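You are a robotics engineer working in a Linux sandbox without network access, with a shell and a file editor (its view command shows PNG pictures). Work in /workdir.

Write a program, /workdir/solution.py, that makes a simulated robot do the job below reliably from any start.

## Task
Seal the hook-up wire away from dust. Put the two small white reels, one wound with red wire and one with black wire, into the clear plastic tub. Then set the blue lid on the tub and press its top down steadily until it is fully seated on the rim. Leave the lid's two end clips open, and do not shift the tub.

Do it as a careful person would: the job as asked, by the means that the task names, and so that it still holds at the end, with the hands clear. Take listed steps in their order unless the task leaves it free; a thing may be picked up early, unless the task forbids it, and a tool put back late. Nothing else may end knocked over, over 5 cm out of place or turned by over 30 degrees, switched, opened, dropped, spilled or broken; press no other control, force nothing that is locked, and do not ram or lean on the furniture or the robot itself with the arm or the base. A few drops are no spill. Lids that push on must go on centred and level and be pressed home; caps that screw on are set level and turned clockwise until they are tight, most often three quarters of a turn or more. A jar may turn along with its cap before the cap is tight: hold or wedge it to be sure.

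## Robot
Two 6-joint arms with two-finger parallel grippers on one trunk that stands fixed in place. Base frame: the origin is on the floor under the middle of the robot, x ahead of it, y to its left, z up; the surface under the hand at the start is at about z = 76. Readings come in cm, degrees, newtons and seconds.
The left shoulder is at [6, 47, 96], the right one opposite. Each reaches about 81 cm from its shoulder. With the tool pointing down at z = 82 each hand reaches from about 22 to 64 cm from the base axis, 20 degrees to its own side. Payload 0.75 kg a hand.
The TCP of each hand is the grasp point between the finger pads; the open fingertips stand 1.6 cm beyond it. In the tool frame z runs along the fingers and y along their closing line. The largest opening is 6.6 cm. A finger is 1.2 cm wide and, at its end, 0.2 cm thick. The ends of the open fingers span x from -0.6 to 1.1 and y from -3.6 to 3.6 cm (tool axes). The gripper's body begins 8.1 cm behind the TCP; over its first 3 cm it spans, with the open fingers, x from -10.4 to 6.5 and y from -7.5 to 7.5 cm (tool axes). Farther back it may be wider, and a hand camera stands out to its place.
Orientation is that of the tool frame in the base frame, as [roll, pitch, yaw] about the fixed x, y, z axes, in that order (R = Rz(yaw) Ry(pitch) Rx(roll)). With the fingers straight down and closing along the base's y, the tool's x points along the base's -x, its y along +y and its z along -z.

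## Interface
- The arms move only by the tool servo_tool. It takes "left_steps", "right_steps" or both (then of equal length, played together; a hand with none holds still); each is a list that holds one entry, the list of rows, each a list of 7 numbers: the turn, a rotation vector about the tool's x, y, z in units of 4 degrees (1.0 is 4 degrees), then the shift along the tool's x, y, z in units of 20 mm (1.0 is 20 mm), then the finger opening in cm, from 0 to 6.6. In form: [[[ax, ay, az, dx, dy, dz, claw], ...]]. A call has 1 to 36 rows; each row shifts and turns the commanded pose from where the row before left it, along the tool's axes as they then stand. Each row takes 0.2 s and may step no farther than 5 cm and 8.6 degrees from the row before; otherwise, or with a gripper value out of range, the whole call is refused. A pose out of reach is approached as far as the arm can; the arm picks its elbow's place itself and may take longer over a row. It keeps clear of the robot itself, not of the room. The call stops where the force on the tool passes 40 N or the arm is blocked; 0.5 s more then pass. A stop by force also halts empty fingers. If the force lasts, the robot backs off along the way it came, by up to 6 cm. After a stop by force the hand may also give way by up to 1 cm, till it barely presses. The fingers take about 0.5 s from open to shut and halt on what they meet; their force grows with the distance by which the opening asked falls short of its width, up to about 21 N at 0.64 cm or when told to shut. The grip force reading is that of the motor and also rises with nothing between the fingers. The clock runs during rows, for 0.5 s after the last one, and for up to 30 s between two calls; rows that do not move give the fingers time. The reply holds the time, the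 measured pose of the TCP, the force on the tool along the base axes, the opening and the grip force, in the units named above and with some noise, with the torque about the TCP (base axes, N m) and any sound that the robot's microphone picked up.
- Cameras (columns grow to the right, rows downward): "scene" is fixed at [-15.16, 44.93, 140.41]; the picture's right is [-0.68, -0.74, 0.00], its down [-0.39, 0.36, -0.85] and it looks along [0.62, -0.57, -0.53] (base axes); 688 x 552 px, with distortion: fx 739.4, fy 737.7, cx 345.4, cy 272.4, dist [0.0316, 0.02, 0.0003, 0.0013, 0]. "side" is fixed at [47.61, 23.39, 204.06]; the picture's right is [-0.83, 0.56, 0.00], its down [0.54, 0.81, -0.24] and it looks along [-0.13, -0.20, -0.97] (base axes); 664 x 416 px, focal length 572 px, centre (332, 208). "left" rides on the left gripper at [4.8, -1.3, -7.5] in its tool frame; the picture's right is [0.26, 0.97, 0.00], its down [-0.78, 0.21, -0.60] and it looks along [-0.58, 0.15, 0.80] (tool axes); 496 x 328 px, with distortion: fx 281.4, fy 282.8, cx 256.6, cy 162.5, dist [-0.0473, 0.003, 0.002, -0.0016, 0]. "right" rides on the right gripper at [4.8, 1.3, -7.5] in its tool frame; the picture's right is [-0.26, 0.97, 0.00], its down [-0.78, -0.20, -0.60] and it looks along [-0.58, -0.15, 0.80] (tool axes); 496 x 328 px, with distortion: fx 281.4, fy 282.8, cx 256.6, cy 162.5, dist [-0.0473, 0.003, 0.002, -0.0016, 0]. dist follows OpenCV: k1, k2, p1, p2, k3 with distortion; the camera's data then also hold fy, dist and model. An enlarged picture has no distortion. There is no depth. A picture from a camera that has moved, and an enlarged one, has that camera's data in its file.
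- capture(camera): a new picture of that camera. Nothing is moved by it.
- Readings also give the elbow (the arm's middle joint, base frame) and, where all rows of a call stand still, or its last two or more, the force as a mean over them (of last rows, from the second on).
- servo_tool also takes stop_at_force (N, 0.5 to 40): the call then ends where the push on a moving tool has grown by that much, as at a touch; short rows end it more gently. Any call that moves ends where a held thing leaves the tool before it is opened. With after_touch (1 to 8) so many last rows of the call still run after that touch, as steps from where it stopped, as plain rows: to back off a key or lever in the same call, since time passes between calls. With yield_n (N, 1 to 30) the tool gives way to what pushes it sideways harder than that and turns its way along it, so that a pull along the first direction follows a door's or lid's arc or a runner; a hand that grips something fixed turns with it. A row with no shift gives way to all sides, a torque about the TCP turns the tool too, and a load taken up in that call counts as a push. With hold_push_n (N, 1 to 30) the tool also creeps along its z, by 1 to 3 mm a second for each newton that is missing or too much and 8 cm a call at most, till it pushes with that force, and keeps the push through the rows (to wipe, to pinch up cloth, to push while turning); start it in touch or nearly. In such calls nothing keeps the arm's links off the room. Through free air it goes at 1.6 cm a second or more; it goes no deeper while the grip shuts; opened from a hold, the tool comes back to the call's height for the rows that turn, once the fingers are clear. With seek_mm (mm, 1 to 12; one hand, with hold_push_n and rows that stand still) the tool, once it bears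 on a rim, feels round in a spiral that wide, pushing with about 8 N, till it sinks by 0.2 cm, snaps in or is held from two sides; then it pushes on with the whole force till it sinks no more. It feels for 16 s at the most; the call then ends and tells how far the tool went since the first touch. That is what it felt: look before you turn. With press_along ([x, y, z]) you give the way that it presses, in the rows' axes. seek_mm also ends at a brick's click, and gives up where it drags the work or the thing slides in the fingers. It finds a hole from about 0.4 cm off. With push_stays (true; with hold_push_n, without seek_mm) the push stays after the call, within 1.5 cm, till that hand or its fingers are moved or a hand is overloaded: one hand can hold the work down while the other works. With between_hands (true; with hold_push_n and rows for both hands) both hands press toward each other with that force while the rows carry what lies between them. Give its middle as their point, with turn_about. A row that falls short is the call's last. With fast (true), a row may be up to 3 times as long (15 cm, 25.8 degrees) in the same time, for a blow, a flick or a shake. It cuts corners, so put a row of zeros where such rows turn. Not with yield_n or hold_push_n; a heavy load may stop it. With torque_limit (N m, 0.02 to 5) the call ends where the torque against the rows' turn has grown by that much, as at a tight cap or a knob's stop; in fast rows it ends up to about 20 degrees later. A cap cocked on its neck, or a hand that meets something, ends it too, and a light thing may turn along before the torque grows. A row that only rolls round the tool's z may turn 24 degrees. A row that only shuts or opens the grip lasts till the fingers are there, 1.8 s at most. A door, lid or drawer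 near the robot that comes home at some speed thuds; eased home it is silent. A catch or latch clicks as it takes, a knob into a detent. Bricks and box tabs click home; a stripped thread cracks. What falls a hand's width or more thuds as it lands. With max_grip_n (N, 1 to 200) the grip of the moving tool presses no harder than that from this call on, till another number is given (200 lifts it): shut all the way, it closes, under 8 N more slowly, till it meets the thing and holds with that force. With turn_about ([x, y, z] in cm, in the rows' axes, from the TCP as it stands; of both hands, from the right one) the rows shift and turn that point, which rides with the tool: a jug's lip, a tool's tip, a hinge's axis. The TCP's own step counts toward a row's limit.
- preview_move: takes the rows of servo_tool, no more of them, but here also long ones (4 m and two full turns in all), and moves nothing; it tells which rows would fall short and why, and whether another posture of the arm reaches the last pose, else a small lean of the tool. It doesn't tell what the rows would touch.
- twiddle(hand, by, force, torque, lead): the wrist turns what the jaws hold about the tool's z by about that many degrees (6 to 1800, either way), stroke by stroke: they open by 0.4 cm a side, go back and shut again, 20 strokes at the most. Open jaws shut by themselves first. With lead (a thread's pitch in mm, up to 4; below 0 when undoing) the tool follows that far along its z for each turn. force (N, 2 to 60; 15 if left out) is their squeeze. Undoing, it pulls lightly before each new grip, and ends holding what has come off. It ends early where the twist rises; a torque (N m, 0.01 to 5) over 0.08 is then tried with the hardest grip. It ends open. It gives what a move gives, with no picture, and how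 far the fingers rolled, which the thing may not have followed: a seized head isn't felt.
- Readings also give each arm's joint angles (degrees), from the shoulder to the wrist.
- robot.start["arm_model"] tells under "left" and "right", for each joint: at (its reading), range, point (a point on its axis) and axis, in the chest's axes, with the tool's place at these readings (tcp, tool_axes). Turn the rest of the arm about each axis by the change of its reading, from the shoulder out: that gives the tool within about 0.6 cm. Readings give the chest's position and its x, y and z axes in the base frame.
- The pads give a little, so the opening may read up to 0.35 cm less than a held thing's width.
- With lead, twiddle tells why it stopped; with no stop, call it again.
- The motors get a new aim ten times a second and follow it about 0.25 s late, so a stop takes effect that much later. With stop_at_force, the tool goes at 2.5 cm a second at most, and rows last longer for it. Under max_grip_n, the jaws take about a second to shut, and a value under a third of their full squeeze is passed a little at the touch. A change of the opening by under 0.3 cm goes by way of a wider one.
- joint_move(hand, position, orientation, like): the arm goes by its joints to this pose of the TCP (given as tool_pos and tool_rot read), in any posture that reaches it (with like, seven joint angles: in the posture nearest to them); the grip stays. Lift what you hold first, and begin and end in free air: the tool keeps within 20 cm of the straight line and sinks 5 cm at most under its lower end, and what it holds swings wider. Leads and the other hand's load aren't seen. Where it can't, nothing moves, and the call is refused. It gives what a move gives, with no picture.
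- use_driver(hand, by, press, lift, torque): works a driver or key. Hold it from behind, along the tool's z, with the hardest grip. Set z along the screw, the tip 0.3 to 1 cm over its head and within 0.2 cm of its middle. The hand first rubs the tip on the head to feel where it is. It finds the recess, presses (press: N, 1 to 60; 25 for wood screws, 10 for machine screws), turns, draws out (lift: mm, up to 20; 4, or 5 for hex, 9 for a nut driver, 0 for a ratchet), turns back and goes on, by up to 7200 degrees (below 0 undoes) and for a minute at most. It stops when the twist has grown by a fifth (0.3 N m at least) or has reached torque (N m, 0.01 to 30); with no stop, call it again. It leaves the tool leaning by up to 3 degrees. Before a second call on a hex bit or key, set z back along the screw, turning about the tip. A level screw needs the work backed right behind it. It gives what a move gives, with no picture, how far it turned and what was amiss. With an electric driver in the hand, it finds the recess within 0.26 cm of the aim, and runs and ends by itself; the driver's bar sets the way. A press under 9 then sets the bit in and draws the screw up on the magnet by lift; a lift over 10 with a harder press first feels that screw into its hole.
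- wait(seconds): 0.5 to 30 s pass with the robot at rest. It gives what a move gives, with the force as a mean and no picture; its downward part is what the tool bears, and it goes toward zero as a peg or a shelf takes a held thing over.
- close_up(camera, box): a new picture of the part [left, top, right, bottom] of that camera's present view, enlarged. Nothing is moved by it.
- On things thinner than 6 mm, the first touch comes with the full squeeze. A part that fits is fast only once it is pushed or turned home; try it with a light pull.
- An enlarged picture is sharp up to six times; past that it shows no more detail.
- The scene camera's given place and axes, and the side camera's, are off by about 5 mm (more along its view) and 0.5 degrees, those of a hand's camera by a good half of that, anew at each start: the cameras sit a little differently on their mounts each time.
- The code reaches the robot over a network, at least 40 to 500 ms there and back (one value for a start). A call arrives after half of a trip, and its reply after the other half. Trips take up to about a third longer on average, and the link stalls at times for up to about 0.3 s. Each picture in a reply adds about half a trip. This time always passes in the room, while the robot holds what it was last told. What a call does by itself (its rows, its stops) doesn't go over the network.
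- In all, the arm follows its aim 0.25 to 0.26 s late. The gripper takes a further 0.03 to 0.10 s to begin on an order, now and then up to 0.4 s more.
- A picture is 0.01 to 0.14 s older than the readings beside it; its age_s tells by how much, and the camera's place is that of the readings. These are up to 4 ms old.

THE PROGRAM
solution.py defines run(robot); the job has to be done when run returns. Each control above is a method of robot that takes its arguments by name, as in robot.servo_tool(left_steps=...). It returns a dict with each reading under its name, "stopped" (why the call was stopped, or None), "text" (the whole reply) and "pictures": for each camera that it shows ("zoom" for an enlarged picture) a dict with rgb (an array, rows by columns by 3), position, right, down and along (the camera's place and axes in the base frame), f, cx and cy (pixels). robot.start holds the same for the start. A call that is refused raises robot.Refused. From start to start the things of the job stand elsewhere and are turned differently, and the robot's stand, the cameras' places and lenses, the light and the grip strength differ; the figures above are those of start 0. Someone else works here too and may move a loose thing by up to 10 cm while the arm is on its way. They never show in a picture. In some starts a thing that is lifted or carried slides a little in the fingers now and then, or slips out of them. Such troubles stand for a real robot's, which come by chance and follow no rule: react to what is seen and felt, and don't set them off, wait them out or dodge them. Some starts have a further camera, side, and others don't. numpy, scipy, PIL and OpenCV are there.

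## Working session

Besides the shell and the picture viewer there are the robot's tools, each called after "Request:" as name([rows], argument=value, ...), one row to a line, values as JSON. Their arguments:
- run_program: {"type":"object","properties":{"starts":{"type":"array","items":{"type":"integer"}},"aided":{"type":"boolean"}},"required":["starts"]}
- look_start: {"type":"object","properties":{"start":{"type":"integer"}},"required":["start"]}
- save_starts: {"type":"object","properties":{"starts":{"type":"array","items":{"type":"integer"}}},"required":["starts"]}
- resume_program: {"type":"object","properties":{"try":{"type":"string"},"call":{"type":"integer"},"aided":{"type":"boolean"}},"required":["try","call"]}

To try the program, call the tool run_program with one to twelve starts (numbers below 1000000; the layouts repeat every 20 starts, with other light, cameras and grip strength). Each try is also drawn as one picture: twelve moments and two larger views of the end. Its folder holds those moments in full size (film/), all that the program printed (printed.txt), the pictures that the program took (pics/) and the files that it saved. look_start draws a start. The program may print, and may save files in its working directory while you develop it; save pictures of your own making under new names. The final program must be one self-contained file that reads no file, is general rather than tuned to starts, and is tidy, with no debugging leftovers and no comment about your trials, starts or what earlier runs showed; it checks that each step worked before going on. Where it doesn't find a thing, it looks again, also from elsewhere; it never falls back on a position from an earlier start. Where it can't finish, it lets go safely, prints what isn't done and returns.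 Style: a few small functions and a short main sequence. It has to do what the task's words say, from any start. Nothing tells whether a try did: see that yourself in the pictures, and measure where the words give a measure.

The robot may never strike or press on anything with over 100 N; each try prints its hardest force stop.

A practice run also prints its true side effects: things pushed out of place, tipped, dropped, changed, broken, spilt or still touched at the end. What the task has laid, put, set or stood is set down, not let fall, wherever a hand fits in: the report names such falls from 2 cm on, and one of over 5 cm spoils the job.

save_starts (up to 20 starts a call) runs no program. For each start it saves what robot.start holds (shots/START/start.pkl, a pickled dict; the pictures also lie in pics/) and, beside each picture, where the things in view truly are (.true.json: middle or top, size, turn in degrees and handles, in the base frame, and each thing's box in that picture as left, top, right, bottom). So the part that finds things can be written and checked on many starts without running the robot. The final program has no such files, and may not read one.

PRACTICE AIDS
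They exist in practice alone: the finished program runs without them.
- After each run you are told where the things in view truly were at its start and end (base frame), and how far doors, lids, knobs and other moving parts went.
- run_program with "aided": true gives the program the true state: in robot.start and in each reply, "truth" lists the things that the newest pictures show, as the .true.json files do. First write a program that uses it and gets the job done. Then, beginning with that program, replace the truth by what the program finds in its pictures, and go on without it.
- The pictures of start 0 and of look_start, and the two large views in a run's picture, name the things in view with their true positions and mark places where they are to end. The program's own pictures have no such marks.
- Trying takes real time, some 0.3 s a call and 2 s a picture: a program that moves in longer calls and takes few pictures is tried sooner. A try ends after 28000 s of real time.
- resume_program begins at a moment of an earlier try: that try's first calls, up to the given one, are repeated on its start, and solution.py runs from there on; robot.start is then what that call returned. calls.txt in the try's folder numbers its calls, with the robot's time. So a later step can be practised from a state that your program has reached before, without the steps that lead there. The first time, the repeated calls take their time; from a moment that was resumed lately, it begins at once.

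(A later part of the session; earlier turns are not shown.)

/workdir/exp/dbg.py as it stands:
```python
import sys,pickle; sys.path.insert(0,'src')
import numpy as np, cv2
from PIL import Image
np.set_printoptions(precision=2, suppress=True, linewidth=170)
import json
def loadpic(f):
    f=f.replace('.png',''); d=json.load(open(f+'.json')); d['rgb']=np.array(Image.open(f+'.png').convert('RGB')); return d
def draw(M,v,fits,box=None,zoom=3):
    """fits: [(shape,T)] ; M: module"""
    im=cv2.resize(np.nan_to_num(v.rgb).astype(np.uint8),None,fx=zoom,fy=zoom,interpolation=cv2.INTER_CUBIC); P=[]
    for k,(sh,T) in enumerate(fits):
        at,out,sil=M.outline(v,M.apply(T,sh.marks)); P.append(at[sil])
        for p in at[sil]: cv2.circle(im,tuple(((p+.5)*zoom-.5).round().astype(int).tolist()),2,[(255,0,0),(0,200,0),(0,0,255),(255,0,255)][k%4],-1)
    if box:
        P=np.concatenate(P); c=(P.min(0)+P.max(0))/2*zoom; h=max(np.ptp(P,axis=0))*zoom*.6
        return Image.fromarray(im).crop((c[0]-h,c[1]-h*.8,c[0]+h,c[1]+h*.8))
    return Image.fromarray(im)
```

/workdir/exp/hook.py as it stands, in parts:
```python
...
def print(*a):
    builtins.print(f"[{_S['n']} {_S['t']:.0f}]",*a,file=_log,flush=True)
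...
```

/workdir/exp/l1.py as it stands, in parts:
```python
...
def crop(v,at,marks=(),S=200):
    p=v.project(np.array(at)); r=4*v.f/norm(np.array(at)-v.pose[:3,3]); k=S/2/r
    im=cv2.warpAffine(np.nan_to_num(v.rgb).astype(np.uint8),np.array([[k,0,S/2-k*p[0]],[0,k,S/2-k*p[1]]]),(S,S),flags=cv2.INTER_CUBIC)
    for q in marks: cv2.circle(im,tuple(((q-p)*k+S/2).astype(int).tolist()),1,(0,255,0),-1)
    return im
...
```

```bash
cd /workdir
python3 - <<'E'
from PIL import Image
a=Image.open('runs/035_start808/film/11_248s.png').crop((280,200,440,320)).resize((640,480),Image.LANCZOS)
b=Image.open('runs/035_start808/pics/134_left.png'); c=Image.open('runs/035_start808/pics/151_left.png') if False else None
import glob
f=sorted(glob.glob('runs/035_start808/pics/*_left.png')); print(f[-4:])
W=Image.new('RGB',(640+496,660))
W.paste(a,(0,0)); W.paste(Image.open(f[-2]),(640,0)); W.paste(Image.open(f[-1]),(640,330)); W.save('pics/a.png')
E
tail -22 runs/035_start808/calls.txt | tr '\n' ';'
for d in runs/02[5689]_* runs/033_* runs/035_*; do awk -v d=$d '{if($4=="capture"){p=q;q=$1}} END{printf "%s:%d ", substr(d,15), q-p}' $d/calls.txt; done; echo; grep -h "PRESS\|snap" runs/02[0-4]_*/log.txt runs/03[0-2]_*/log.txt | head -40 | cut -c1-160
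```

```text
['runs/035_start808/pics/118_left.png', 'runs/035_start808/pics/120_left.png', 'runs/035_start808/pics/134_left.png', 'runs/035_start808/pics/151_left.png']
103 201.9 s servo_tool;104 205.4 s servo_tool;105 206.8 s servo_tool;106 208.0 s servo_tool;107 210.4 s servo_tool;108 211.8 s servo_tool;109 212.1 s capture;110 214.3 s servo_tool;111 216.2 s servo_tool;112 217.6 s servo_tool;113 219.4 s servo_tool;114 221.2 s servo_tool;115 224.2 s servo_tool;116 227.0 s servo_tool;117 229.4 s servo_tool;118 232.2 s servo_tool;119 237.3 s servo_tool;120 238.9 s servo_tool;121 240.3 s servo_tool;122 242.3 s servo_tool;123 242.5 s capture;124 247.9 s servo_tool;200:13 201:12 202:14 203:14 204:14 205:15 206:13 207:13 208:14 209:13 210:14 211:13 212:13 213:14 214:15 215:17 216:15 217:13 218:14 219:14 320:13 321:12 322:13 323:13 324:13 325:14 326:13 327:15 328:14 329:14 530:14 531:13 532:13 533:13 534:15 535:14 536:14 537:13 538:13 539:14 708:14 711:15 712:4 713:14 714:15 715:13 716:13 717:14 718:16 719:14 800:13 801:13 802:15 803:14 804:16 805:14 806:13 807:15 808:14 809:13 
[131 221] !! ['heard: snap'] [-14.1, -16.6, 5.8]
[133 227] PRESS [2.0, 3.1, 12.8]
[135 232] PRESS [-2.7, -1.7, 19.0]
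[162 294] !! ['heard: snap'] [-4.5, 3.6, 14.9]
[163 297] PRESS [-2.5, 2.3, 15.5]
[165 302] PRESS [7.4, -5.0, 23.2]
[144 303] !! ['heard: snap'] [-0.4, 2.0, 11.3]
[145 306] PRESS [-1.0, 1.5, 11.6]
[147 312] PRESS [1.3, 1.3, 19.5]
[115 209] !! ['heard: snap'] [-7.3, -0.4, 15.1]
[116 212] PRESS [-2.6, 1.3, 13.6]
[118 216] PRESS [10.4, 5.0, 24.1]
[108 192] !! ['heard: snap'] [-16.4, 11.0, 1.5]
[116 208] PRESS [3.1, -4.2, 14.6]
[118 212] PRESS [0.1, 0.0, 19.0]
[145 264] PRESS [-7.9, -8.6, 9.2]
[146 267] !! ['heard: snap'] [-4.7, -4.7, 16.1]
[147 270] PRESS [-1.8, -3.0, 16.2]
[144 268] PRESS [2.9, -0.5, 10.8]
[145 271] !! ['heard: snap'] [2.9, -1.4, 11.0]
[145 271] PRESS [2.9, -1.4, 11.0]
[147 276] PRESS [-3.1, 5.4, 15.9]
[120 207] !! ['heard: snap'] [-13.1, 11.0, -0.3]
[129 223] PRESS [-4.1, 6.5, 11.5]
[131 228] PRESS [-2.1, 6.6, 18.3]
[117 216] !! ['heard: snap'] [-11.9, 0.0, 11.0]
[118 218] PRESS [-5.0, 0.4, 13.4]
[120 223] PRESS [9.5, 3.1, 24.9]
[115 224] PRESS [5.5, -4.8, 20.4]
[117 230] PRESS [-1.8, 3.6, 22.4]
[118 232] !! ['heard: snap'] [10.2, -8.4, 33.2]
[119 235] PRESS [7.6, -6.4, 32.8]
[107 200] !! ['heard: snap'] [-18.2, -7.7, 2.4]
[117 218] PRESS [0.9, 2.0, 14.1]
[119 223] PRESS [6.1, 4.1, 22.2]
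[148 279] PRESS [-7.7, 0.5, 13.0]
[150 284] PRESS [13.2, 6.0, 22.4]
[178 341] PRESS [1.0, 1.3, 15.6]
[180 346] PRESS [10.7, 4.6, 23.5]
[212 414] PRESS [-0.9, 1.8, 13.7]
```

View /workdir/pics/a.png

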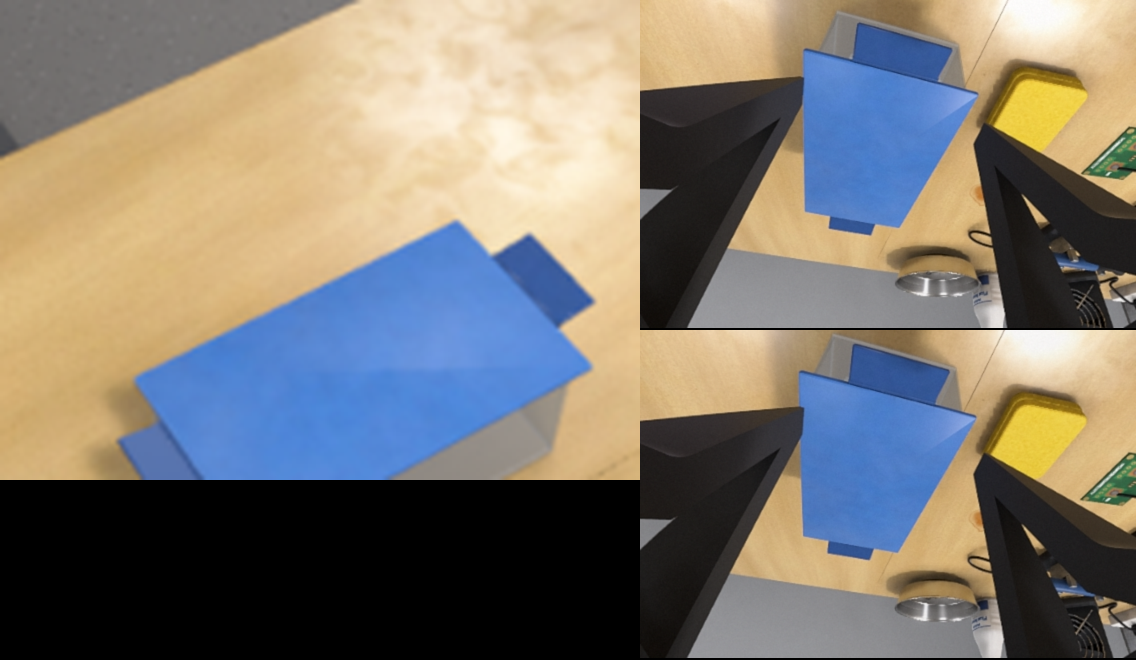

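```bash
cd /workdir && sed -n 44,72p runs/035_start804/calls.txt | tr '\n' ';'; echo; ls runs/035_start804/pics/*.png | xargs -n1 basename | tr '\n' ' '
```

```text
44 95.3 s capture;45 97.2 s servo_tool;46 99.1 s servo_tool;47 101.1 s servo_tool;48 101.5 s capture;49 103.4 s servo_tool;50 104.9 s servo_tool;51 106.2 s servo_tool;52 108.0 s servo_tool;53 111.4 s servo_tool;54 111.8 s capture;55 115.5 s servo_tool;56 117.4 s servo_tool;57 117.8 s capture;58 120.5 s servo_tool;59 122.6 s servo_tool;60 125.1 s servo_tool;61 127.8 s servo_tool;62 129.4 s servo_tool;63 130.9 s servo_tool;64 135.4 s servo_tool;65 136.9 s servo_tool;66 137.3 s capture;67 138.4 s capture;68 140.8 s capture;69 141.9 s capture;70 143.0 s capture;71 144.1 s capture;72 147.5 s servo_tool;
000_left.png 000_right.png 000_scene.png 000_side.png 004_scene.png 005_scene.png 006_scene.png 009_right.png 012_right.png 014_right.png 019_right.png 027_right.png 030_right.png 044_right.png 047_scene.png 048_scene.png 049_scene.png 052_right.png 056_right.png 058_right.png 063_right.png 071_right.png 075_right.png 086_scene.png 087_scene.png 088_scene.png 089_side.png 090_left.png 091_right.png 093_left.png 096_scene.png 097_scene.png 098_scene.png 100_left.png 104_left.png 107_left.png 117_scene.png 118_scene.png 119_scene.png 121_left.png 123_left.png 127_left.png 134_left.png 139_left.png 142_left.png 155_left.png 173_left.png 
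```

Request:
run_program(starts=[810,811,812,813,814,815,816,817,818,819])

```text
start 810: the program ran to its end; ended at 220 s after 91 calls; force stops 0; side effects: none; picture: runs/036_start810/film.png
truly, at the start (base frame, cm): red wire reel middle [42.5, -21.9, 77.2], turned -91.0 degrees; spares tub middle [47.8, 2.0, 79.0], turned 99.0 degrees; black wire reel middle [41.7, 17.9, 77.2], turned -93.0 degrees; right lid clip middle [32.0, -4.5, 76.7], turned to 99.9 degrees (shut 0.0, open 100.0); tub lid middle [32.0, 5.0, 76.3], turned -90.0 degrees; left lid clip middle [32.0, 14.5, 76.7], turned to 99.9 degrees (shut 0.0, open 100.0); sponge middle [57.5, 2.5, 76.9]; fourth propeller nut middle [55.5, 42.8, 86.9], turned -90.0 degrees; steel washer middle [60.5, -33.4, 77.5], turned -90.0 degrees; transmitter bind button middle [62.4, 15.7, 80.2], slid to -0.0 (shut 0.0, open 0.2)
truly, at the end (base frame, cm): red wire reel middle [32.0, 5.6, 77.9], turned -77.0 degrees; spares tub middle [47.8, 2.0, 79.0], turned 99.0 degrees; black wire reel middle [41.7, 17.9, 77.2], turned -93.0 degrees; fourth propeller nut middle [55.5, 42.8, 86.9], turned -90.0 degrees; fourth motor middle [55.5, 42.8, 83.4], turned to 0.0 degrees (shut 0.0, open 360.0); left lid clip middle [32.0, 14.5, 76.7], turned to 99.9 degrees (shut 0.0, open 100.0); right lid clip middle [32.0, -4.5, 76.7], turned to 99.9 degrees (shut 0.0, open 100.0); tub lid middle [32.0, 5.0, 76.3], turned -90.0 degrees; steel washer middle [60.5, -33.4, 77.5], turned -90.0 degrees; red arming switch middle [63.6, 27.9, 81.4], turned to -22.0 degrees (shut -22.0, open 22.0); steel parts dish middle [62.5, -34.0, 78.1], turned -90.0 degrees
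truly, parts that move: right lid clip turns from 0 (shut) to 100 (open) degrees: 99.9 at the start, 99.9 to 99.9 on the way, 99.9 at the end; left lid clip turns from 0 (shut) to 100 (open) degrees: 99.9 at the start, 99.9 to 99.9 on the way, 99.9 at the end; transmitter bind button slides from 0 (shut) to 2 (open) mm: -0 at the start, -0 to -0 on the way, -0 at the end; fourth motor turns from 0 (shut) to 360 (open) degrees: 0 at the start, 0 to 0 on the way, 0 at the end; yaw stick turns from -26 (shut) to 26 (open) degrees: 0 at the start, 0 to 0 on the way, 0 at the end; red arming switch turns from -22 (shut) to 22 (open) degrees: -22 at the start, -22 to -22 on the way, -22 at the end; throttle stick turns from -26 (shut) to 26 (open) degrees: -26 at the start, -26 to -26 on the way, -26 at the end
stow_reels: the tub is not where it was
stow_reels: the tub is not where it was
stow_reels: the tub is not where it was
stow_reels: the tub is not where it was
stow_reels: the tub is not where it was
stow_reels: the tub is not where it was
stow_reels: the tub is not where it was
stow_reels: the tub is not where it was
stow_reels: the tub is not where it was
stow_reels: the tub is not where it was
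Not done: the reels are not both in the tub, and the lid is not on.

start 811: the program ran to its end; ended at 287 s after 169 calls; force stops 0; side effects: none; picture: runs/036_start811/film.png
truly, at the start (base frame, cm): red wire reel middle [34.3, -17.9, 77.2], turned -63.0 degrees; spares tub middle [47.3, -9.4, 79.0], turned 77.0 degrees; black wire reel middle [47.4, 10.5, 77.2], turned -114.0 degrees; left lid clip middle [32.0, 4.5, 76.7], turned to 99.9 degrees (shut 0.0, open 100.0); right lid clip middle [32.0, -14.5, 76.7], turned to 99.9 degrees (shut 0.0, open 100.0); tub lid middle [32.0, -5.0, 76.3], turned -90.0 degrees; sponge middle [57.5, -7.5, 76.9]; fourth propeller nut middle [55.5, 32.8, 86.9], turned -90.0 degrees; transmitter bind button middle [62.4, 5.7, 80.2], slid to -0.0 (shut 0.0, open 0.2); red arming switch middle [63.6, 17.9, 81.4], turned to -22.0 degrees (shut -22.0, open 22.0); fourth motor middle [55.5, 32.8, 83.4], turned to 0.0 degrees (shut 0.0, open 360.0); yaw stick middle [68.1, 5.9, 82.3], turned to 0.0 degrees (shut -26.0, open 26.0); steel washer middle [63.7, -41.8, 77.5], turned -90.0 degrees; transmitter power switch middle [68.3, 11.0, 81.4], turned to -22.0 degrees (shut -22.0, open 22.0); throttle stick middle [68.1, 16.0, 81.9], turned to -26.0 degrees (shut -26.0, open 26.0); steel parts dish middle [62.5, -44.0, 78.1], turned -90.0 degrees
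truly, at the end (base frame, cm): red wire reel middle [47.8, -9.9, 77.4], turned -176.0 degrees; spares tub middle [47.3, -8.8, 79.0], turned 78.0 degrees; black wire reel middle [48.9, -3.7, 77.4], turned -136.0 degrees; right lid clip middle [45.4, -18.0, 82.3], turned to 100.0 degrees (shut 0.0, open 100.0); fourth propeller nut middle [55.5, 32.8, 86.9], turned -90.0 degrees; fourth motor middle [55.5, 32.8, 83.4], turned to 0.0 degrees (shut 0.0, open 360.0); tub lid middle [47.3, -8.7, 81.9], turned -101.0 degrees; steel washer middle [60.5, -43.4, 77.5], turned -90.0 degrees; radio module middle [61.9, 49.5, 84.4], turned -40.0 degrees; steel washer middle [61.7, -46.4, 77.5], turned -90.0 degrees; steel parts dish middle [62.5, -44.0, 78.1], turned -90.0 degrees
truly, parts that move: left lid clip turns from 0 (shut) to 100 (open) degrees: 99.9 at the start, 99.9 to 100 on the way, 100 at the end; right lid clip turns from 0 (shut) to 100 (open) degrees: 99.9 at the start, 98 to 100 on the way, 100 at the end; transmitter bind button slides from 0 (shut) to 2 (open) mm: -0 at the start, -0 to -0 on the way, -0 at the end; red arming switch turns from -22 (shut) to 22 (open) degrees: -22 at the start, -22 to -22 on the way, -22 at the end; fourth motor turns from 0 (shut) to 360 (open) degrees: 0 at the start, 0 to 0 on the way, 0 at the end; yaw stick turns from -26 (shut) to 26 (open) degrees: 0 at the start, 0 to 0 on the way, 0 at the end; transmitter power switch turns from -22 (shut) to 22 (open) degrees: -22 at the start, -22 to -22 on the way, -22 at the end; throttle stick turns from -26 (shut) to 26 (open) degrees: -26 at the start, -26 to -26 on the way, -26 at the end
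stow_reels: the reel is not in the hand

start 812: the program ran to its end; ended at 299 s after 169 calls; force stops 0; side effects: none; picture: runs/036_start812/film.png
truly, at the start (base frame, cm): red wire reel middle [38.2, -18.6, 77.2], turned -150.0 degrees; spares tub middle [45.0, 5.0, 79.0], turned -90.0 degrees; black wire reel middle [42.1, 16.8, 77.2], turned -5.0 degrees; right lid clip middle [32.0, -4.5, 76.7], turned to 99.9 degrees (shut 0.0, open 100.0); tub lid middle [32.0, 5.0, 76.3], turned -90.0 degrees; left lid clip middle [32.0, 14.5, 76.7], turned to 99.9 degrees (shut 0.0, open 100.0); sponge middle [57.5, 2.5, 76.9]; steel washer middle [60.5, -33.4, 77.5], turned -90.0 degrees; transmitter bind button middle [62.4, 15.7, 80.2], slid to -0.0 (shut 0.0, open 0.2); steel washer middle [63.7, -31.8, 77.5], turned -90.0 degrees; steel parts dish middle [62.5, -34.0, 78.1], turned -90.0 degrees; green power board middle [70.0, 0.0, 76.2], turned -84.0 degrees
truly, at the end (base frame, cm): red wire reel middle [45.4, -0.2, 77.4], turned -128.0 degrees; spares tub middle [45.0, 4.9, 79.0], turned -89.0 degrees; black wire reel middle [45.7, 9.2, 77.4], turned 80.0 degrees; left lid clip middle [44.9, 14.4, 82.3], turned to 100.0 degrees (shut 0.0, open 100.0); right lid clip middle [45.1, -4.5, 82.3], turned to 100.0 degrees (shut 0.0, open 100.0); steel washer middle [60.5, -33.4, 77.5], turned -90.0 degrees; tub lid middle [45.0, 4.9, 82.0], turned -89.0 degrees; steel washer middle [61.7, -36.4, 77.5], turned -90.0 degrees; steel parts dish middle [62.5, -34.0, 78.1], turned -90.0 degrees
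truly, parts that move: right lid clip turns from 0 (shut) to 100 (open) degrees: 99.9 at the start, 99.9 to 100 on the way, 100 at the end; left lid clip turns from 0 (shut) to 100 (open) degrees: 99.9 at the start, 98 to 100 on the way, 100 at the end; transmitter bind button slides from 0 (shut) to 2 (open) mm: -0 at the start, -0 to -0 on the way, -0 at the end; yaw stick turns from -26 (shut) to 26 (open) degrees: 0 at the start, 0 to 0 on the way, 0 at the end; transmitter power switch turns from -22 (shut) to 22 (open) degrees: -22 at the start, -22 to -22 on the way, -22 at the end; red arming switch turns from -22 (shut) to 22 (open) degrees: -22 at the start, -22 to -22 on the way, -22 at the end; throttle stick turns from -26 (shut) to 26 (open) degrees: -26 at the start, -26 to -26 on the way, -26 at the end; fourth motor turns from 0 (shut) to 360 (open) degrees: 0 at the start, 0 to 0 on the way, 0 at the end
close_tub: stopped in row 12 (left hand): the held thing left the tool; the commanded pose is now the measured one

start 813: the program ran to its end; ended at 264 s after 123 calls; force stops 0; side effects: none; picture: runs/036_start813/film.png
truly, at the start (base frame, cm): red wire reel middle [35.8, -14.5, 77.2], turned 49.0 degrees; spares tub middle [48.2, 7.2, 79.0], turned -95.0 degrees; black wire reel middle [43.0, 22.3, 77.2], turned -80.0 degrees; right lid clip middle [37.0, 0.5, 76.7], turned to 99.9 degrees (shut 0.0, open 100.0); left lid clip middle [37.0, 19.5, 76.7], turned to 99.9 degrees (shut 0.0, open 100.0); tub lid middle [37.0, 10.0, 76.3], turned -90.0 degrees; fourth propeller nut middle [60.5, 47.8, 86.9], turned -90.0 degrees; sponge middle [62.5, 7.5, 76.9]; transmitter bind button middle [67.4, 20.7, 80.2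], slid to -0.0 (shut 0.0, open 0.2); fourth motor middle [60.5, 47.8, 83.4], turned to 0.0 degrees (shut 0.0, open 360.0); red arming switch middle [68.6, 32.9, 81.4], turned to -22.0 degrees (shut -22.0, open 22.0); yaw stick middle [73.1, 20.9, 82.3], turned to 0.0 degrees (shut -26.0, open 26.0); transmitter power switch middle [73.3, 26.0, 81.4], turned to -22.0 degrees (shut -22.0, open 22.0); throttle stick middle [73.1, 31.0, 81.9], turned to -26.0 degrees (shut -26.0, open 26.0)
truly, at the end (base frame, cm): red wire reel middle [48.7, 1.5, 77.4], turned 99.0 degrees; spares tub middle [48.2, 7.1, 79.0], turned -94.0 degrees; black wire reel middle [49.7, 7.8, 77.4], turned 11.0 degrees; left lid clip middle [48.9, 16.5, 82.3], turned to 100.0 degrees (shut 0.0, open 100.0); tub lid middle [48.3, 7.1, 81.9], turned -94.0 degrees; fourth motor middle [60.5, 47.8, 83.4], turned to 0.0 degrees (shut 0.0, open 360.0)
truly, parts that move: right lid clip turns from 0 (shut) to 100 (open) degrees: 99.9 at the start, 99.9 to 100 on the way, 100 at the end; left lid clip turns from 0 (shut) to 100 (open) degrees: 99.9 at the start, 98 to 100 on the way, 100 at the end; transmitter bind button slides from 0 (shut) to 2 (open) mm: -0 at the start, -0 to -0 on the way, -0 at the end; fourth motor turns from 0 (shut) to 360 (open) degrees: 0 at the start, 0 to 0 on the way, 0 at the end; red arming switch turns from -22 (shut) to 22 (open) degrees: -22 at the start, -22 to -22 on the way, -22 at the end; yaw stick turns from -26 (shut) to 26 (open) degrees: 0 at the start, 0 to 0 on the way, 0 at the end; transmitter power switch turns from -22 (shut) to 22 (open) degrees: -22 at the start, -22 to -22 on the way, -22 at the end; throttle stick turns from -26 (shut)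 to 26 (open) degrees: -26 at the start, -26 to -26 on the way, -26 at the end

start 814: the program ran to its end; ended at 279 s after 156 calls; force stops 0; side effects: none; picture: runs/036_start814/film.png
truly, at the start (base frame, cm): red wire reel middle [41.0, -15.6, 77.2], turned -107.0 degrees; spares tub middle [52.0, -6.2, 79.0], turned 96.0 degrees; black wire reel middle [51.4, 16.8, 77.2], turned 146.0 degrees; left lid clip middle [37.0, 9.5, 76.7], turned to 99.9 degrees (shut 0.0, open 100.0); right lid clip middle [37.0, -9.5, 76.7], turned to 99.9 degrees (shut 0.0, open 100.0); tub lid middle [37.0, 0.0, 76.3], turned -90.0 degrees
truly, at the end (base frame, cm): red wire reel middle [53.3, -7.0, 77.4], turned -124.0 degrees; spares tub middle [51.7, -5.8, 79.0], turned 97.0 degrees; black wire reel middle [52.5, -0.1, 77.4], turned 152.0 degrees; fourth propeller nut middle [60.5, 37.8, 86.9], turned -90.0 degrees; right lid clip middle [52.9, -15.2, 82.3], turned to 100.0 degrees (shut 0.0, open 100.0); fourth motor middle [60.5, 37.8, 83.4], turned to 0.0 degrees (shut 0.0, open 360.0); tub lid middle [51.7, -5.8, 82.0], turned -83.0 degrees
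truly, parts that move: left lid clip turns from 0 (shut) to 100 (open) degrees: 99.9 at the start, 99.9 to 100 on the way, 100 at the end; right lid clip turns from 0 (shut) to 100 (open) degrees: 99.9 at the start, 98 to 100 on the way, 100 at the end; fourth motor turns from 0 (shut) to 360 (open) degrees: 0 at the start, 0 to 0 on the way, 0 at the end; transmitter bind button slides from 0 (shut) to 2 (open) mm: -0 at the start, -0 to -0 on the way, -0 at the end; yaw stick turns from -26 (shut) to 26 (open) degrees: 0 at the start, 0 to 0 on the way, 0 at the end; red arming switch turns from -22 (shut) to 22 (open) degrees: -22 at the start, -22 to -22 on the way, -22 at the end; throttle stick turns from -26 (shut) to 26 (open) degrees: -26 at the start, -26 to -26 on the way, -26 at the end; transmitter power switch turns from -22 (shut) to 22 (open) degrees: -22 at the start, -22 to -22 on the way, -22 at the end

start 815: the program ran to its end; ended at 250 s after 152 calls; force stops 0; side effects: none; picture: runs/036_start815/film.png
truly, at the start (base frame, cm): red wire reel middle [42.5, -20.6, 77.2], turned 117.0 degrees; spares tub middle [45.3, 10.2, 79.0], turned -105.0 degrees; black wire reel middle [32.4, 16.1, 77.2], turned -60.0 degrees; right lid clip middle [32.0, -9.5, 76.7], turned to 99.9 degrees (shut 0.0, open 100.0); tub lid middle [32.0, 0.0, 76.3], turned -90.0 degrees; left lid clip middle [32.0, 9.5, 76.7], turned to 99.9 degrees (shut 0.0, open 100.0); fourth propeller nut middle [55.5, 37.8, 86.9], turned -90.0 degrees; sponge middle [57.5, -2.5, 76.9]; fourth motor middle [55.5, 37.8, 83.4], turned to 0.0 degrees (shut 0.0, open 360.0); red arming switch middle [63.6, 22.9, 81.4], turned to -22.0 degrees (shut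 -22.0, open 22.0); transmitter bind button middle [62.4, 10.7, 80.2], slid to -0.0 (shut 0.0, open 0.2); throttle stick middle [68.1, 21.0, 81.9], turned to -26.0 degrees (shut -26.0, open 26.0); transmitter power switch middle [68.3, 16.0, 81.4], turned to -22.0 degrees (shut -22.0, open 22.0); yaw stick middle [68.1, 10.9, 82.3], turned to 0.0 degrees (shut -26.0, open 26.0); radio transmitter middle [71.9, 15.5, 78.3], turned -98.0 degrees; green power board middle [70.0, -5.0, 76.2], turned -84.0 degrees
truly, at the end (base frame, cm): red wire reel middle [45.1, 12.8, 77.4], turned 70.0 degrees; spares tub middle [45.4, 10.1, 79.0], turned -105.0 degrees; black wire reel middle [44.5, 7.4, 77.4], turned -17.0 degrees; fourth propeller nut middle [55.5, 37.8, 86.9], turned -90.0 degrees; left lid clip middle [47.9, 19.3, 82.3], turned to 100.0 degrees (shut 0.0, open 100.0); fourth motor middle [55.5, 37.8, 83.4], turned to 0.0 degrees (shut 0.0, open 360.0); tub lid middle [45.4, 10.1, 82.0], turned -105.0 degrees; red arming switch middle [63.6, 22.9, 81.4], turned to -22.0 degrees (shut -22.0, open 22.0); right lid clip middle [42.9, 1.0, 82.3], turned to 100.0 degrees (shut 0.0, open 100.0); steel parts dish middle [62.5, -39.0, 78.1], turned -90.0 degrees
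truly, parts that move: right lid clip turns from 0 (shut) to 100 (open) degrees: 99.9 at the start, 99.9 to 100 on the way, 100 at the end; left lid clip turns from 0 (shut) to 100 (open) degrees: 99.9 at the start, 98.1 to 100 on the way, 100 at the end; fourth motor turns from 0 (shut) to 360 (open) degrees: 0 at the start, 0 to 0 on the way, 0 at the end; red arming switch turns from -22 (shut) to 22 (open) degrees: -22 at the start, -22 to -22 on the way, -22 at the end; transmitter bind button slides from 0 (shut) to 2 (open) mm: -0 at the start, -0 to -0 on the way, -0 at the end; throttle stick turns from -26 (shut) to 26 (open) degrees: -26 at the start, -26 to -26 on the way, -26 at the end; transmitter power switch turns from -22 (shut) to 22 (open) degrees: -22 at the start, -22 to -22 on the way, -22 at the end; yaw stick turns from -26 (shut) to 26 (open) degrees: 0 at the start, 0 to 0 on the way, 0 at the end

start 816: the program ran to its end; ended at 259 s after 149 calls; force stops 0; side effects: none; picture: runs/036_start816/film.png
truly, at the start (base frame, cm): red wire reel middle [46.3, -19.0, 77.2], turned -109.0 degrees; spares tub middle [44.2, 8.5, 79.0], turned 76.0 degrees; black wire reel middle [32.2, 18.4, 77.2], turned 152.0 degrees; right lid clip middle [32.0, -4.5, 76.7], turned to 99.9 degrees (shut 0.0, open 100.0); left lid clip middle [32.0, 14.5, 76.7], turned to 99.9 degrees (shut 0.0, open 100.0); tub lid middle [32.0, 5.0, 76.3], turned -90.0 degrees; transmitter bind button middle [62.4, 15.7, 80.2], slid to -0.0 (shut 0.0, open 0.2); fourth propeller nut middle [55.5, 42.8, 86.9], turned -90.0 degrees; red arming switch middle [63.6, 27.9, 81.4], turned to -22.0 degrees (shut -22.0, open 22.0); fourth motor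 middle [55.5, 42.8, 83.4], turned to 0.0 degrees (shut 0.0, open 360.0); sponge middle [57.5, 2.5, 76.9]; yaw stick middle [68.1, 15.9, 82.3], turned to 0.0 degrees (shut -26.0, open 26.0); transmitter power switch middle [68.3, 21.0, 81.4], turned to -22.0 degrees (shut -22.0, open 22.0); throttle stick middle [68.1, 26.0, 81.9], turned to -26.0 degrees (shut -26.0, open 26.0); radio transmitter middle [71.9, 20.5, 78.3], turned -98.0 degrees; steel parts dish middle [62.5, -34.0, 78.1], turned -90.0 degrees
truly, at the end (base frame, cm): red wire reel middle [43.8, 5.2, 77.4], turned -126.0 degrees; spares tub middle [44.2, 8.4, 79.0], turned 76.0 degrees; black wire reel middle [44.0, 11.0, 77.4], turned -134.0 degrees; fourth propeller nut middle [55.5, 42.8, 86.9], turned -90.0 degrees; left lid clip middle [46.5, 17.7, 82.3], turned to 100.0 degrees (shut 0.0, open 100.0); fourth motor middle [55.5, 42.8, 83.4], turned to 0.0 degrees (shut 0.0, open 360.0); tub lid middle [44.2, 8.4, 82.0], turned -104.0 degrees; right lid clip middle [41.9, -0.8, 82.3], turned to 100.0 degrees (shut 0.0, open 100.0); steel parts dish middle [62.5, -34.0, 78.1], turned -90.0 degrees
truly, parts that move: right lid clip turns from 0 (shut) to 100 (open) degrees: 99.9 at the start, 99.9 to 100 on the way, 100 at the end; left lid clip turns from 0 (shut) to 100 (open) degrees: 99.9 at the start, 98 to 100 on the way, 100 at the end; transmitter bind button slides from 0 (shut) to 2 (open) mm: -0 at the start, -0 to -0 on the way, -0 at the end; red arming switch turns from -22 (shut) to 22 (open) degrees: -22 at the start, -22 to -22 on the way, -22 at the end; fourth motor turns from 0 (shut) to 360 (open) degrees: 0 at the start, 0 to 0 on the way, 0 at the end; yaw stick turns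 from -26 (shut) to 26 (open) degrees: 0 at the start, 0 to 0 on the way, 0 at the end; transmitter power switch turns from -22 (shut) to 22 (open) degrees: -22 at the start, -22 to -22 on the way, -22 at the end; throttle stick turns from -26 (shut) to 26 (open) degrees: -26 at the start, -26 to -26 on the way, -26 at the end

start 817: the program ran to its end; ended at 256 s after 152 calls; force stops 0; side effects: none; picture: runs/036_start817/film.png
truly, at the start (base frame, cm): red wire reel middle [42.2, -18.4, 77.2], turned -99.0 degrees; spares tub middle [45.0, 5.0, 79.0], turned -90.0 degrees; black wire reel middle [34.4, 17.9, 77.2], turned -171.0 degrees; left lid clip middle [32.0, 14.5, 76.7], turned to 99.9 degrees (shut 0.0, open 100.0); tub lid middle [32.0, 5.0, 76.3], turned -90.0 degrees; right lid clip middle [32.0, -4.5, 76.7], turned to 99.9 degrees (shut 0.0, open 100.0); transmitter bind button middle [62.4, 15.7, 80.2], slid to -0.0 (shut 0.0, open 0.2); sponge middle [57.5, 2.5, 76.9]; red arming switch middle [63.6, 27.9, 81.4], turned to -22.0 degrees (shut -22.0, open 22.0); yaw stick middle [68.1, 15.9, 82.3], turned to 0.0 degrees (shut -26.0, open 26.0); fourth motor middle [55.5, 42.8, 83.4], turned to 0.0 degrees (shut 0.0, open 360.0); transmitter power switch middle [68.3, 20.9, 81.4], turned to -22.0 degrees (shut -22.0, open 22.0); throttle stick middle [68.1, 26.0, 81.9], turned to -26.0 degrees (shut -26.0, open 26.0); radio transmitter middle [71.9, 20.4, 78.3], turned -98.0 degrees
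truly, at the end (base frame, cm): red wire reel middle [45.1, 0.2, 77.4], turned -71.0 degrees; spares tub middle [45.0, 4.8, 79.0], turned -90.0 degrees; black wire reel middle [46.0, 6.4, 77.4], turned -79.0 degrees; fourth motor middle [55.5, 42.8, 83.4], turned to 0.0 degrees (shut 0.0, open 360.0); left lid clip middle [45.0, 14.3, 82.3], turned to 100.0 degrees (shut 0.0, open 100.0); right lid clip middle [45.0, -4.7, 82.3], turned to 100.0 degrees (shut 0.0, open 100.0); tub lid middle [45.0, 4.8, 81.9], turned -90.0 degrees; red arming switch middle [63.6, 27.9, 81.4], turned to -22.0 degrees (shut -22.0, open 22.0); steel parts dish middle [62.5, -34.0, 78.1], turned -90.0 degrees
truly, parts that move: left lid clip turns from 0 (shut) to 100 (open) degrees: 99.9 at the start, 98 to 100 on the way, 100 at the end; right lid clip turns from 0 (shut) to 100 (open) degrees: 99.9 at the start, 99.9 to 100 on the way, 100 at the end; transmitter bind button slides from 0 (shut) to 2 (open) mm: -0 at the start, -0 to -0 on the way, -0 at the end; red arming switch turns from -22 (shut) to 22 (open) degrees: -22 at the start, -22 to -22 on the way, -22 at the end; yaw stick turns from -26 (shut) to 26 (open) degrees: 0 at the start, 0 to 0 on the way, 0 at the end; fourth motor turns from 0 (shut) to 360 (open) degrees: 0 at the start, 0 to 0 on the way, 0 at the end; transmitter power switch turns from -22 (shut) to 22 (open) degrees: -22 at the start, -22 to -22 on the way, -22 at the end; throttle stick turns from -26 (shut) to 26 (open) degrees: -26 at the start, -26 to -26 on the way, -26 at the end

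start 818: the program ran to its end; ended at 267 s after 136 calls; force stops 0; side effects: none; picture: runs/036_start818/film.png
truly, at the start (base frame, cm): red wire reel middle [36.9, -14.0, 77.2], turned 94.0 degrees; spares tub middle [47.2, 4.9, 79.0], turned -78.0 degrees; black wire reel middle [34.9, 17.7, 77.2], turned -48.0 degrees; right lid clip middle [32.0, -4.5, 76.7], turned to 99.9 degrees (shut 0.0, open 100.0); left lid clip middle [32.0, 14.5, 76.7], turned to 99.9 degrees (shut 0.0, open 100.0); tub lid middle [32.0, 5.0, 76.3], turned -90.0 degrees; fourth propeller nut middle [55.5, 42.8, 86.9], turned -90.0 degrees; sponge middle [57.5, 2.5, 76.9]; transmitter bind button middle [62.4, 15.7, 80.2], slid to -0.0 (shut 0.0, open 0.2); fourth motor middle [55.5, 42.8, 83.4], turned to 0.0 degrees (shut 0.0, open 360.0); red arming switch middle [63.6, 27.9, 81.4], turned to -22.0 degrees (shut -22.0, open 22.0)
truly, at the end (base frame, cm): red wire reel middle [48.0, 5.4, 77.4], turned 162.0 degrees; spares tub middle [47.2, 4.8, 79.0], turned -78.0 degrees; black wire reel middle [50.0, 0.2, 77.4], turned -8.0 degrees; fourth propeller nut middle [55.5, 42.8, 86.9], turned -90.0 degrees; fourth motor middle [55.5, 42.8, 83.4], turned to 0.0 degrees (shut 0.0, open 360.0); left lid clip middle [45.2, 14.1, 82.3], turned to 100.0 degrees (shut 0.0, open 100.0); tub lid middle [47.2, 4.8, 82.0], turned -77.0 degrees; steel washer middle [60.5, -33.4, 77.5], turned -90.0 degrees; steel washer middle [61.7, -36.4, 77.5], turned -90.0 degrees; radio module middle [61.9, 59.5, 84.4], turned -40.0 degrees; right lid clip middle [49.3, -4.4, 82.3], turned to 100.0 degrees (shut 0.0, open 100.0); steel parts dish middle [62.5, -34.0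, 78.1], turned -90.0 degrees; transmitter bind button middle [62.4, 15.7, 80.2], slid to -0.0 (shut 0.0, open 0.2); throttle stick middle [68.1, 26.0, 81.9], turned to -26.0 degrees (shut -26.0, open 26.0)
truly, parts that move: right lid clip turns from 0 (shut) to 100 (open) degrees: 99.9 at the start, 99.9 to 100 on the way, 100 at the end; left lid clip turns from 0 (shut) to 100 (open) degrees: 99.9 at the start, 98 to 100 on the way, 100 at the end; transmitter bind button slides from 0 (shut) to 2 (open) mm: -0 at the start, -0 to -0 on the way, -0 at the end; fourth motor turns from 0 (shut) to 360 (open) degrees: 0 at the start, 0 to 0 on the way, 0 at the end; red arming switch turns from -22 (shut) to 22 (open) degrees: -22 at the start, -22 to -22 on the way, -22 at the end; yaw stick turns from -26 (shut) to 26 (open) degrees: 0 at the start, 0 to 0 on the way, 0 at the end; transmitter power switch turns from -22 (shut) to 22 (open) degrees: -22 at the start, -22 to -22 on the way, -22 at the end; throttle stick turns from -26 (shut) to 26 (open) degrees: -26 at the start, -26 to -26 on the way, -26 at the end
stow_reels: the reel is not where it was

start 819: the program ran to its end; ended at 295 s after 169 calls; force stops 0; side effects: none; picture: runs/036_start819/film.png
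truly, at the start (base frame, cm): red wire reel middle [37.6, -17.2, 77.2], turned 85.0 degrees; spares tub middle [46.4, -5.2, 79.0], turned 89.0 degrees; black wire reel middle [46.1, 7.1, 77.2], turned -168.0 degrees; left lid clip middle [32.0, 4.5, 76.7], turned to 99.9 degrees (shut 0.0, open 100.0); right lid clip middle [32.0, -14.5, 76.7], turned to 99.9 degrees (shut 0.0, open 100.0); tub lid middle [32.0, -5.0, 76.3], turned -90.0 degrees; sponge middle [57.5, -7.5, 76.9]; transmitter bind button middle [62.4, 5.7, 80.2], slid to -0.0 (shut 0.0, open 0.2); fourth motor middle [55.5, 32.8, 83.4], turned to 0.0 degrees (shut 0.0, open 360.0); red arming switch middle [63.6, 17.9, 81.4], turned to -22.0 degrees (shut -22.0, open 22.0); steel washer middle [63.7, -41.8, 77.5], turned -90.0 degrees; steel parts dish middle [62.5, -44.0, 78.1], turned -90.0 degrees; yaw stick middle [68.1, 5.9, 82.3], turned to 0.0 degrees (shut -26.0, open 26.0); transmitter power switch middle [68.3, 10.9, 81.4], turned to -22.0 degrees (shut -22.0, open 22.0); throttle stick middle [68.1, 16.0, 81.9], turned to -26.0 degrees (shut -26.0, open 26.0); radio transmitter middle [71.9, 10.4, 78.3], turned -98.0 degrees
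truly, at the end (base frame, cm): red wire reel middle [47.1, -6.5, 77.4], turned 63.0 degrees; spares tub middle [46.3, -5.1, 79.0], turned 90.0 degrees; black wire reel middle [46.8, -0.1, 77.4], turned -150.0 degrees; fourth propeller nut middle [55.5, 32.8, 86.9], turned -90.0 degrees; fourth motor middle [55.5, 32.8, 83.4], turned to 0.0 degrees (shut 0.0, open 360.0); right lid clip middle [46.2, -14.6, 82.3], turned to 100.0 degrees (shut 0.0, open 100.0); tub lid middle [46.3, -5.1, 82.0], turned -90.0 degrees; steel washer middle [60.5, -43.4, 77.5], turned -90.0 degrees; left lid clip middle [46.3, 4.4, 82.3], turned to 100.0 degrees (shut 0.0, open 100.0); steel washer middle [61.7, -46.4, 77.5], turned -90.0 degrees; steel parts dish middle [62.5, -44.0, 78.1], turned -90.0 degrees
truly, parts that move: left lid clip turns from 0 (shut) to 100 (open) degrees: 99.9 at the start, 99.9 to 100 on the way, 100 at the end; right lid clip turns from 0 (shut) to 100 (open) degrees: 99.9 at the start, 98.1 to 100 on the way, 100 at the end; transmitter bind button slides from 0 (shut) to 2 (open) mm: -0 at the start, -0 to -0 on the way, -0 at the end; fourth motor turns from 0 (shut) to 360 (open) degrees: 0 at the start, 0 to 0 on the way, 0 at the end; red arming switch turns from -22 (shut) to 22 (open) degrees: -22 at the start, -22 to -22 on the way, -22 at the end; yaw stick turns from -26 (shut) to 26 (open) degrees: 0 at the start, 0 to 0 on the way, 0 at the end; transmitter power switch turns from -22 (shut) to 22 (open) degrees: -22 at the start, -22 to -22 on the way, -22 at the end; throttle stick turns from -26 (shut) to 26 (open) degrees: -26 at the start, -26 to -26 on the way, -26 at the end
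stow_reels: the reel is not where it was
```

```bash
cd /workdir
ls runs/036_start810/pics/*.png | xargs -n1 basename | tr '\n' ' '; cat exp/vw.py; cat mont.py; cat runs/036_start810/pics/$(ls runs/036_start810/pics | grep left.json | sed -n 2p)
P=runs/036_start810/pics; python3 mont.py 3 496 $P/$(ls $P | grep scene.png | sed -n 5p) $P/$(ls $P | grep right.png | sed -n 2p) $P/$(ls $P | grep left.png | sed -n 2p) $P/$(ls $P | grep left.png | sed -n 4p) $P/$(ls $P | grep left.png | sed -n 8p)
```

```text
000_left.png 000_right.png 000_scene.png 000_side.png 004_scene.png 005_scene.png 006_scene.png 009_right.png 013_right.png 014_right.png 019_right.png 026_right.png 041_scene.png 042_scene.png 043_scene.png 046_left.png 049_scene.png 050_scene.png 051_scene.png 054_left.png 056_scene.png 057_scene.png 058_scene.png 061_left.png 063_scene.png 064_scene.png 065_scene.png 068_left.png 070_scene.png 071_scene.png 072_scene.png 075_left.png 077_scene.png 078_scene.png 079_scene.png 081_left.png 084_scene.png 085_scene.png 086_scene.png 088_left.png 091_scene.png 092_scene.png 093_scene.png 095_left.png 098_scene.png 099_scene.png 100_scene.png 102_left.png 105_scene.png 106_scene.png 107_scene.png 109_left.png # usage: vw.py rundir call[:shape] ...   draws the recorded fits
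from dbg import *
import d_task as M, glob, subprocess
def picfile(run,n):
    caps=[int(l.split()[0]) for l in open(run+'/calls.txt') if 'capture' in l or 'close_up' in l]
    return sorted(f for f in glob.glob(run+'/pics/*.png') if '/000_' not in f)[caps.index(n)]
def load(run,n,shape=None):
    V=[x for x in pickle.load(open(run+'/views.pkl','rb')) if x['n']==n and (shape is None or x['shape']==shape)]
    v=M.View(loadpic(picfile(run,n)))
    if V:
        v.pose=V[0]['pose']; v.raw=v.rgb.copy(); m=np.unpackbits(V[0]['mask'])[:v.rgb[...,0].size].reshape(v.rgb.shape[:2]).astype(bool); v.rgb[m]=np.nan
    return v,V
SH={'tub':M.TUBS,'lid':M.LIDS,'reel':M.REELS}
if __name__=='__main__':
    fs=[]
    for a in sys.argv[1:]:
        if a.startswith('runs'): run=a; continue
        n,_,sh=a.partition(':'); v,V=load(run,int(n),sh or None); fits=[]
        for x in V:
            C=v.pose@M.inv(x['pose'])
            fits.append((SH[x['shape']],C@max(x['rec'],key=lambda r:r[1])[0]))
            if len(x['hints']): fits.append((SH[x['shape']],C@x['hints'][0]))
        if V: v.rgb=np.where(np.isnan(v.rgb),v.raw*.7+(0,30,0),v.rgb)
        f=f'pics/{run[5:]}_{n}.png'; draw(M,v,fits,zoom=2).save(f); fs.append(f)
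    subprocess.run(['python3','mont.py',str(min(3,len(fs))),'660',*fs])
import sys,glob
from PIL import Image, ImageDraw
# usage: mont.py cols cellw files...
cols=int(sys.argv[1]); w=int(sys.argv[2]); fs=sys.argv[3:]
ims=[Image.open(f).convert('RGB') for f in fs]
ims=[i.resize((w,int(i.height*w/i.width)),Image.LANCZOS) for i in ims]
rows=[ims[i:i+cols] for i in range(0,len(ims),cols)]
W=Image.new('RGB',(w*cols,sum(max(i.height for i in r) for r in rows)))
y=0;k=0
for r in rows:
    for j,i in enumerate(r):
        W.paste(i,(j*w,y)); ImageDraw.Draw(W).text((j*w+3,y+3),fs[k].replace('runs/','').replace('pics/',''),fill=(0,255,0)); k+=1
    y+=max(i.height for i in r)
W.save('pics/a.png')
{"position": [44.93, 16.59, 96.7], "right": [0.9144, 0.4006, -0.0588], "down": [0.2926, -0.5532, 0.78], "along": [0.2799, -0.7305, -0.6229], "f": 281.4, "cx": 256.6, "cy": 162.5, "fy": 282.8, "dist": [-0.0473, 0.003, 0.002, -0.0016, 0], "model": "radial", "age_s": 0.114}
```

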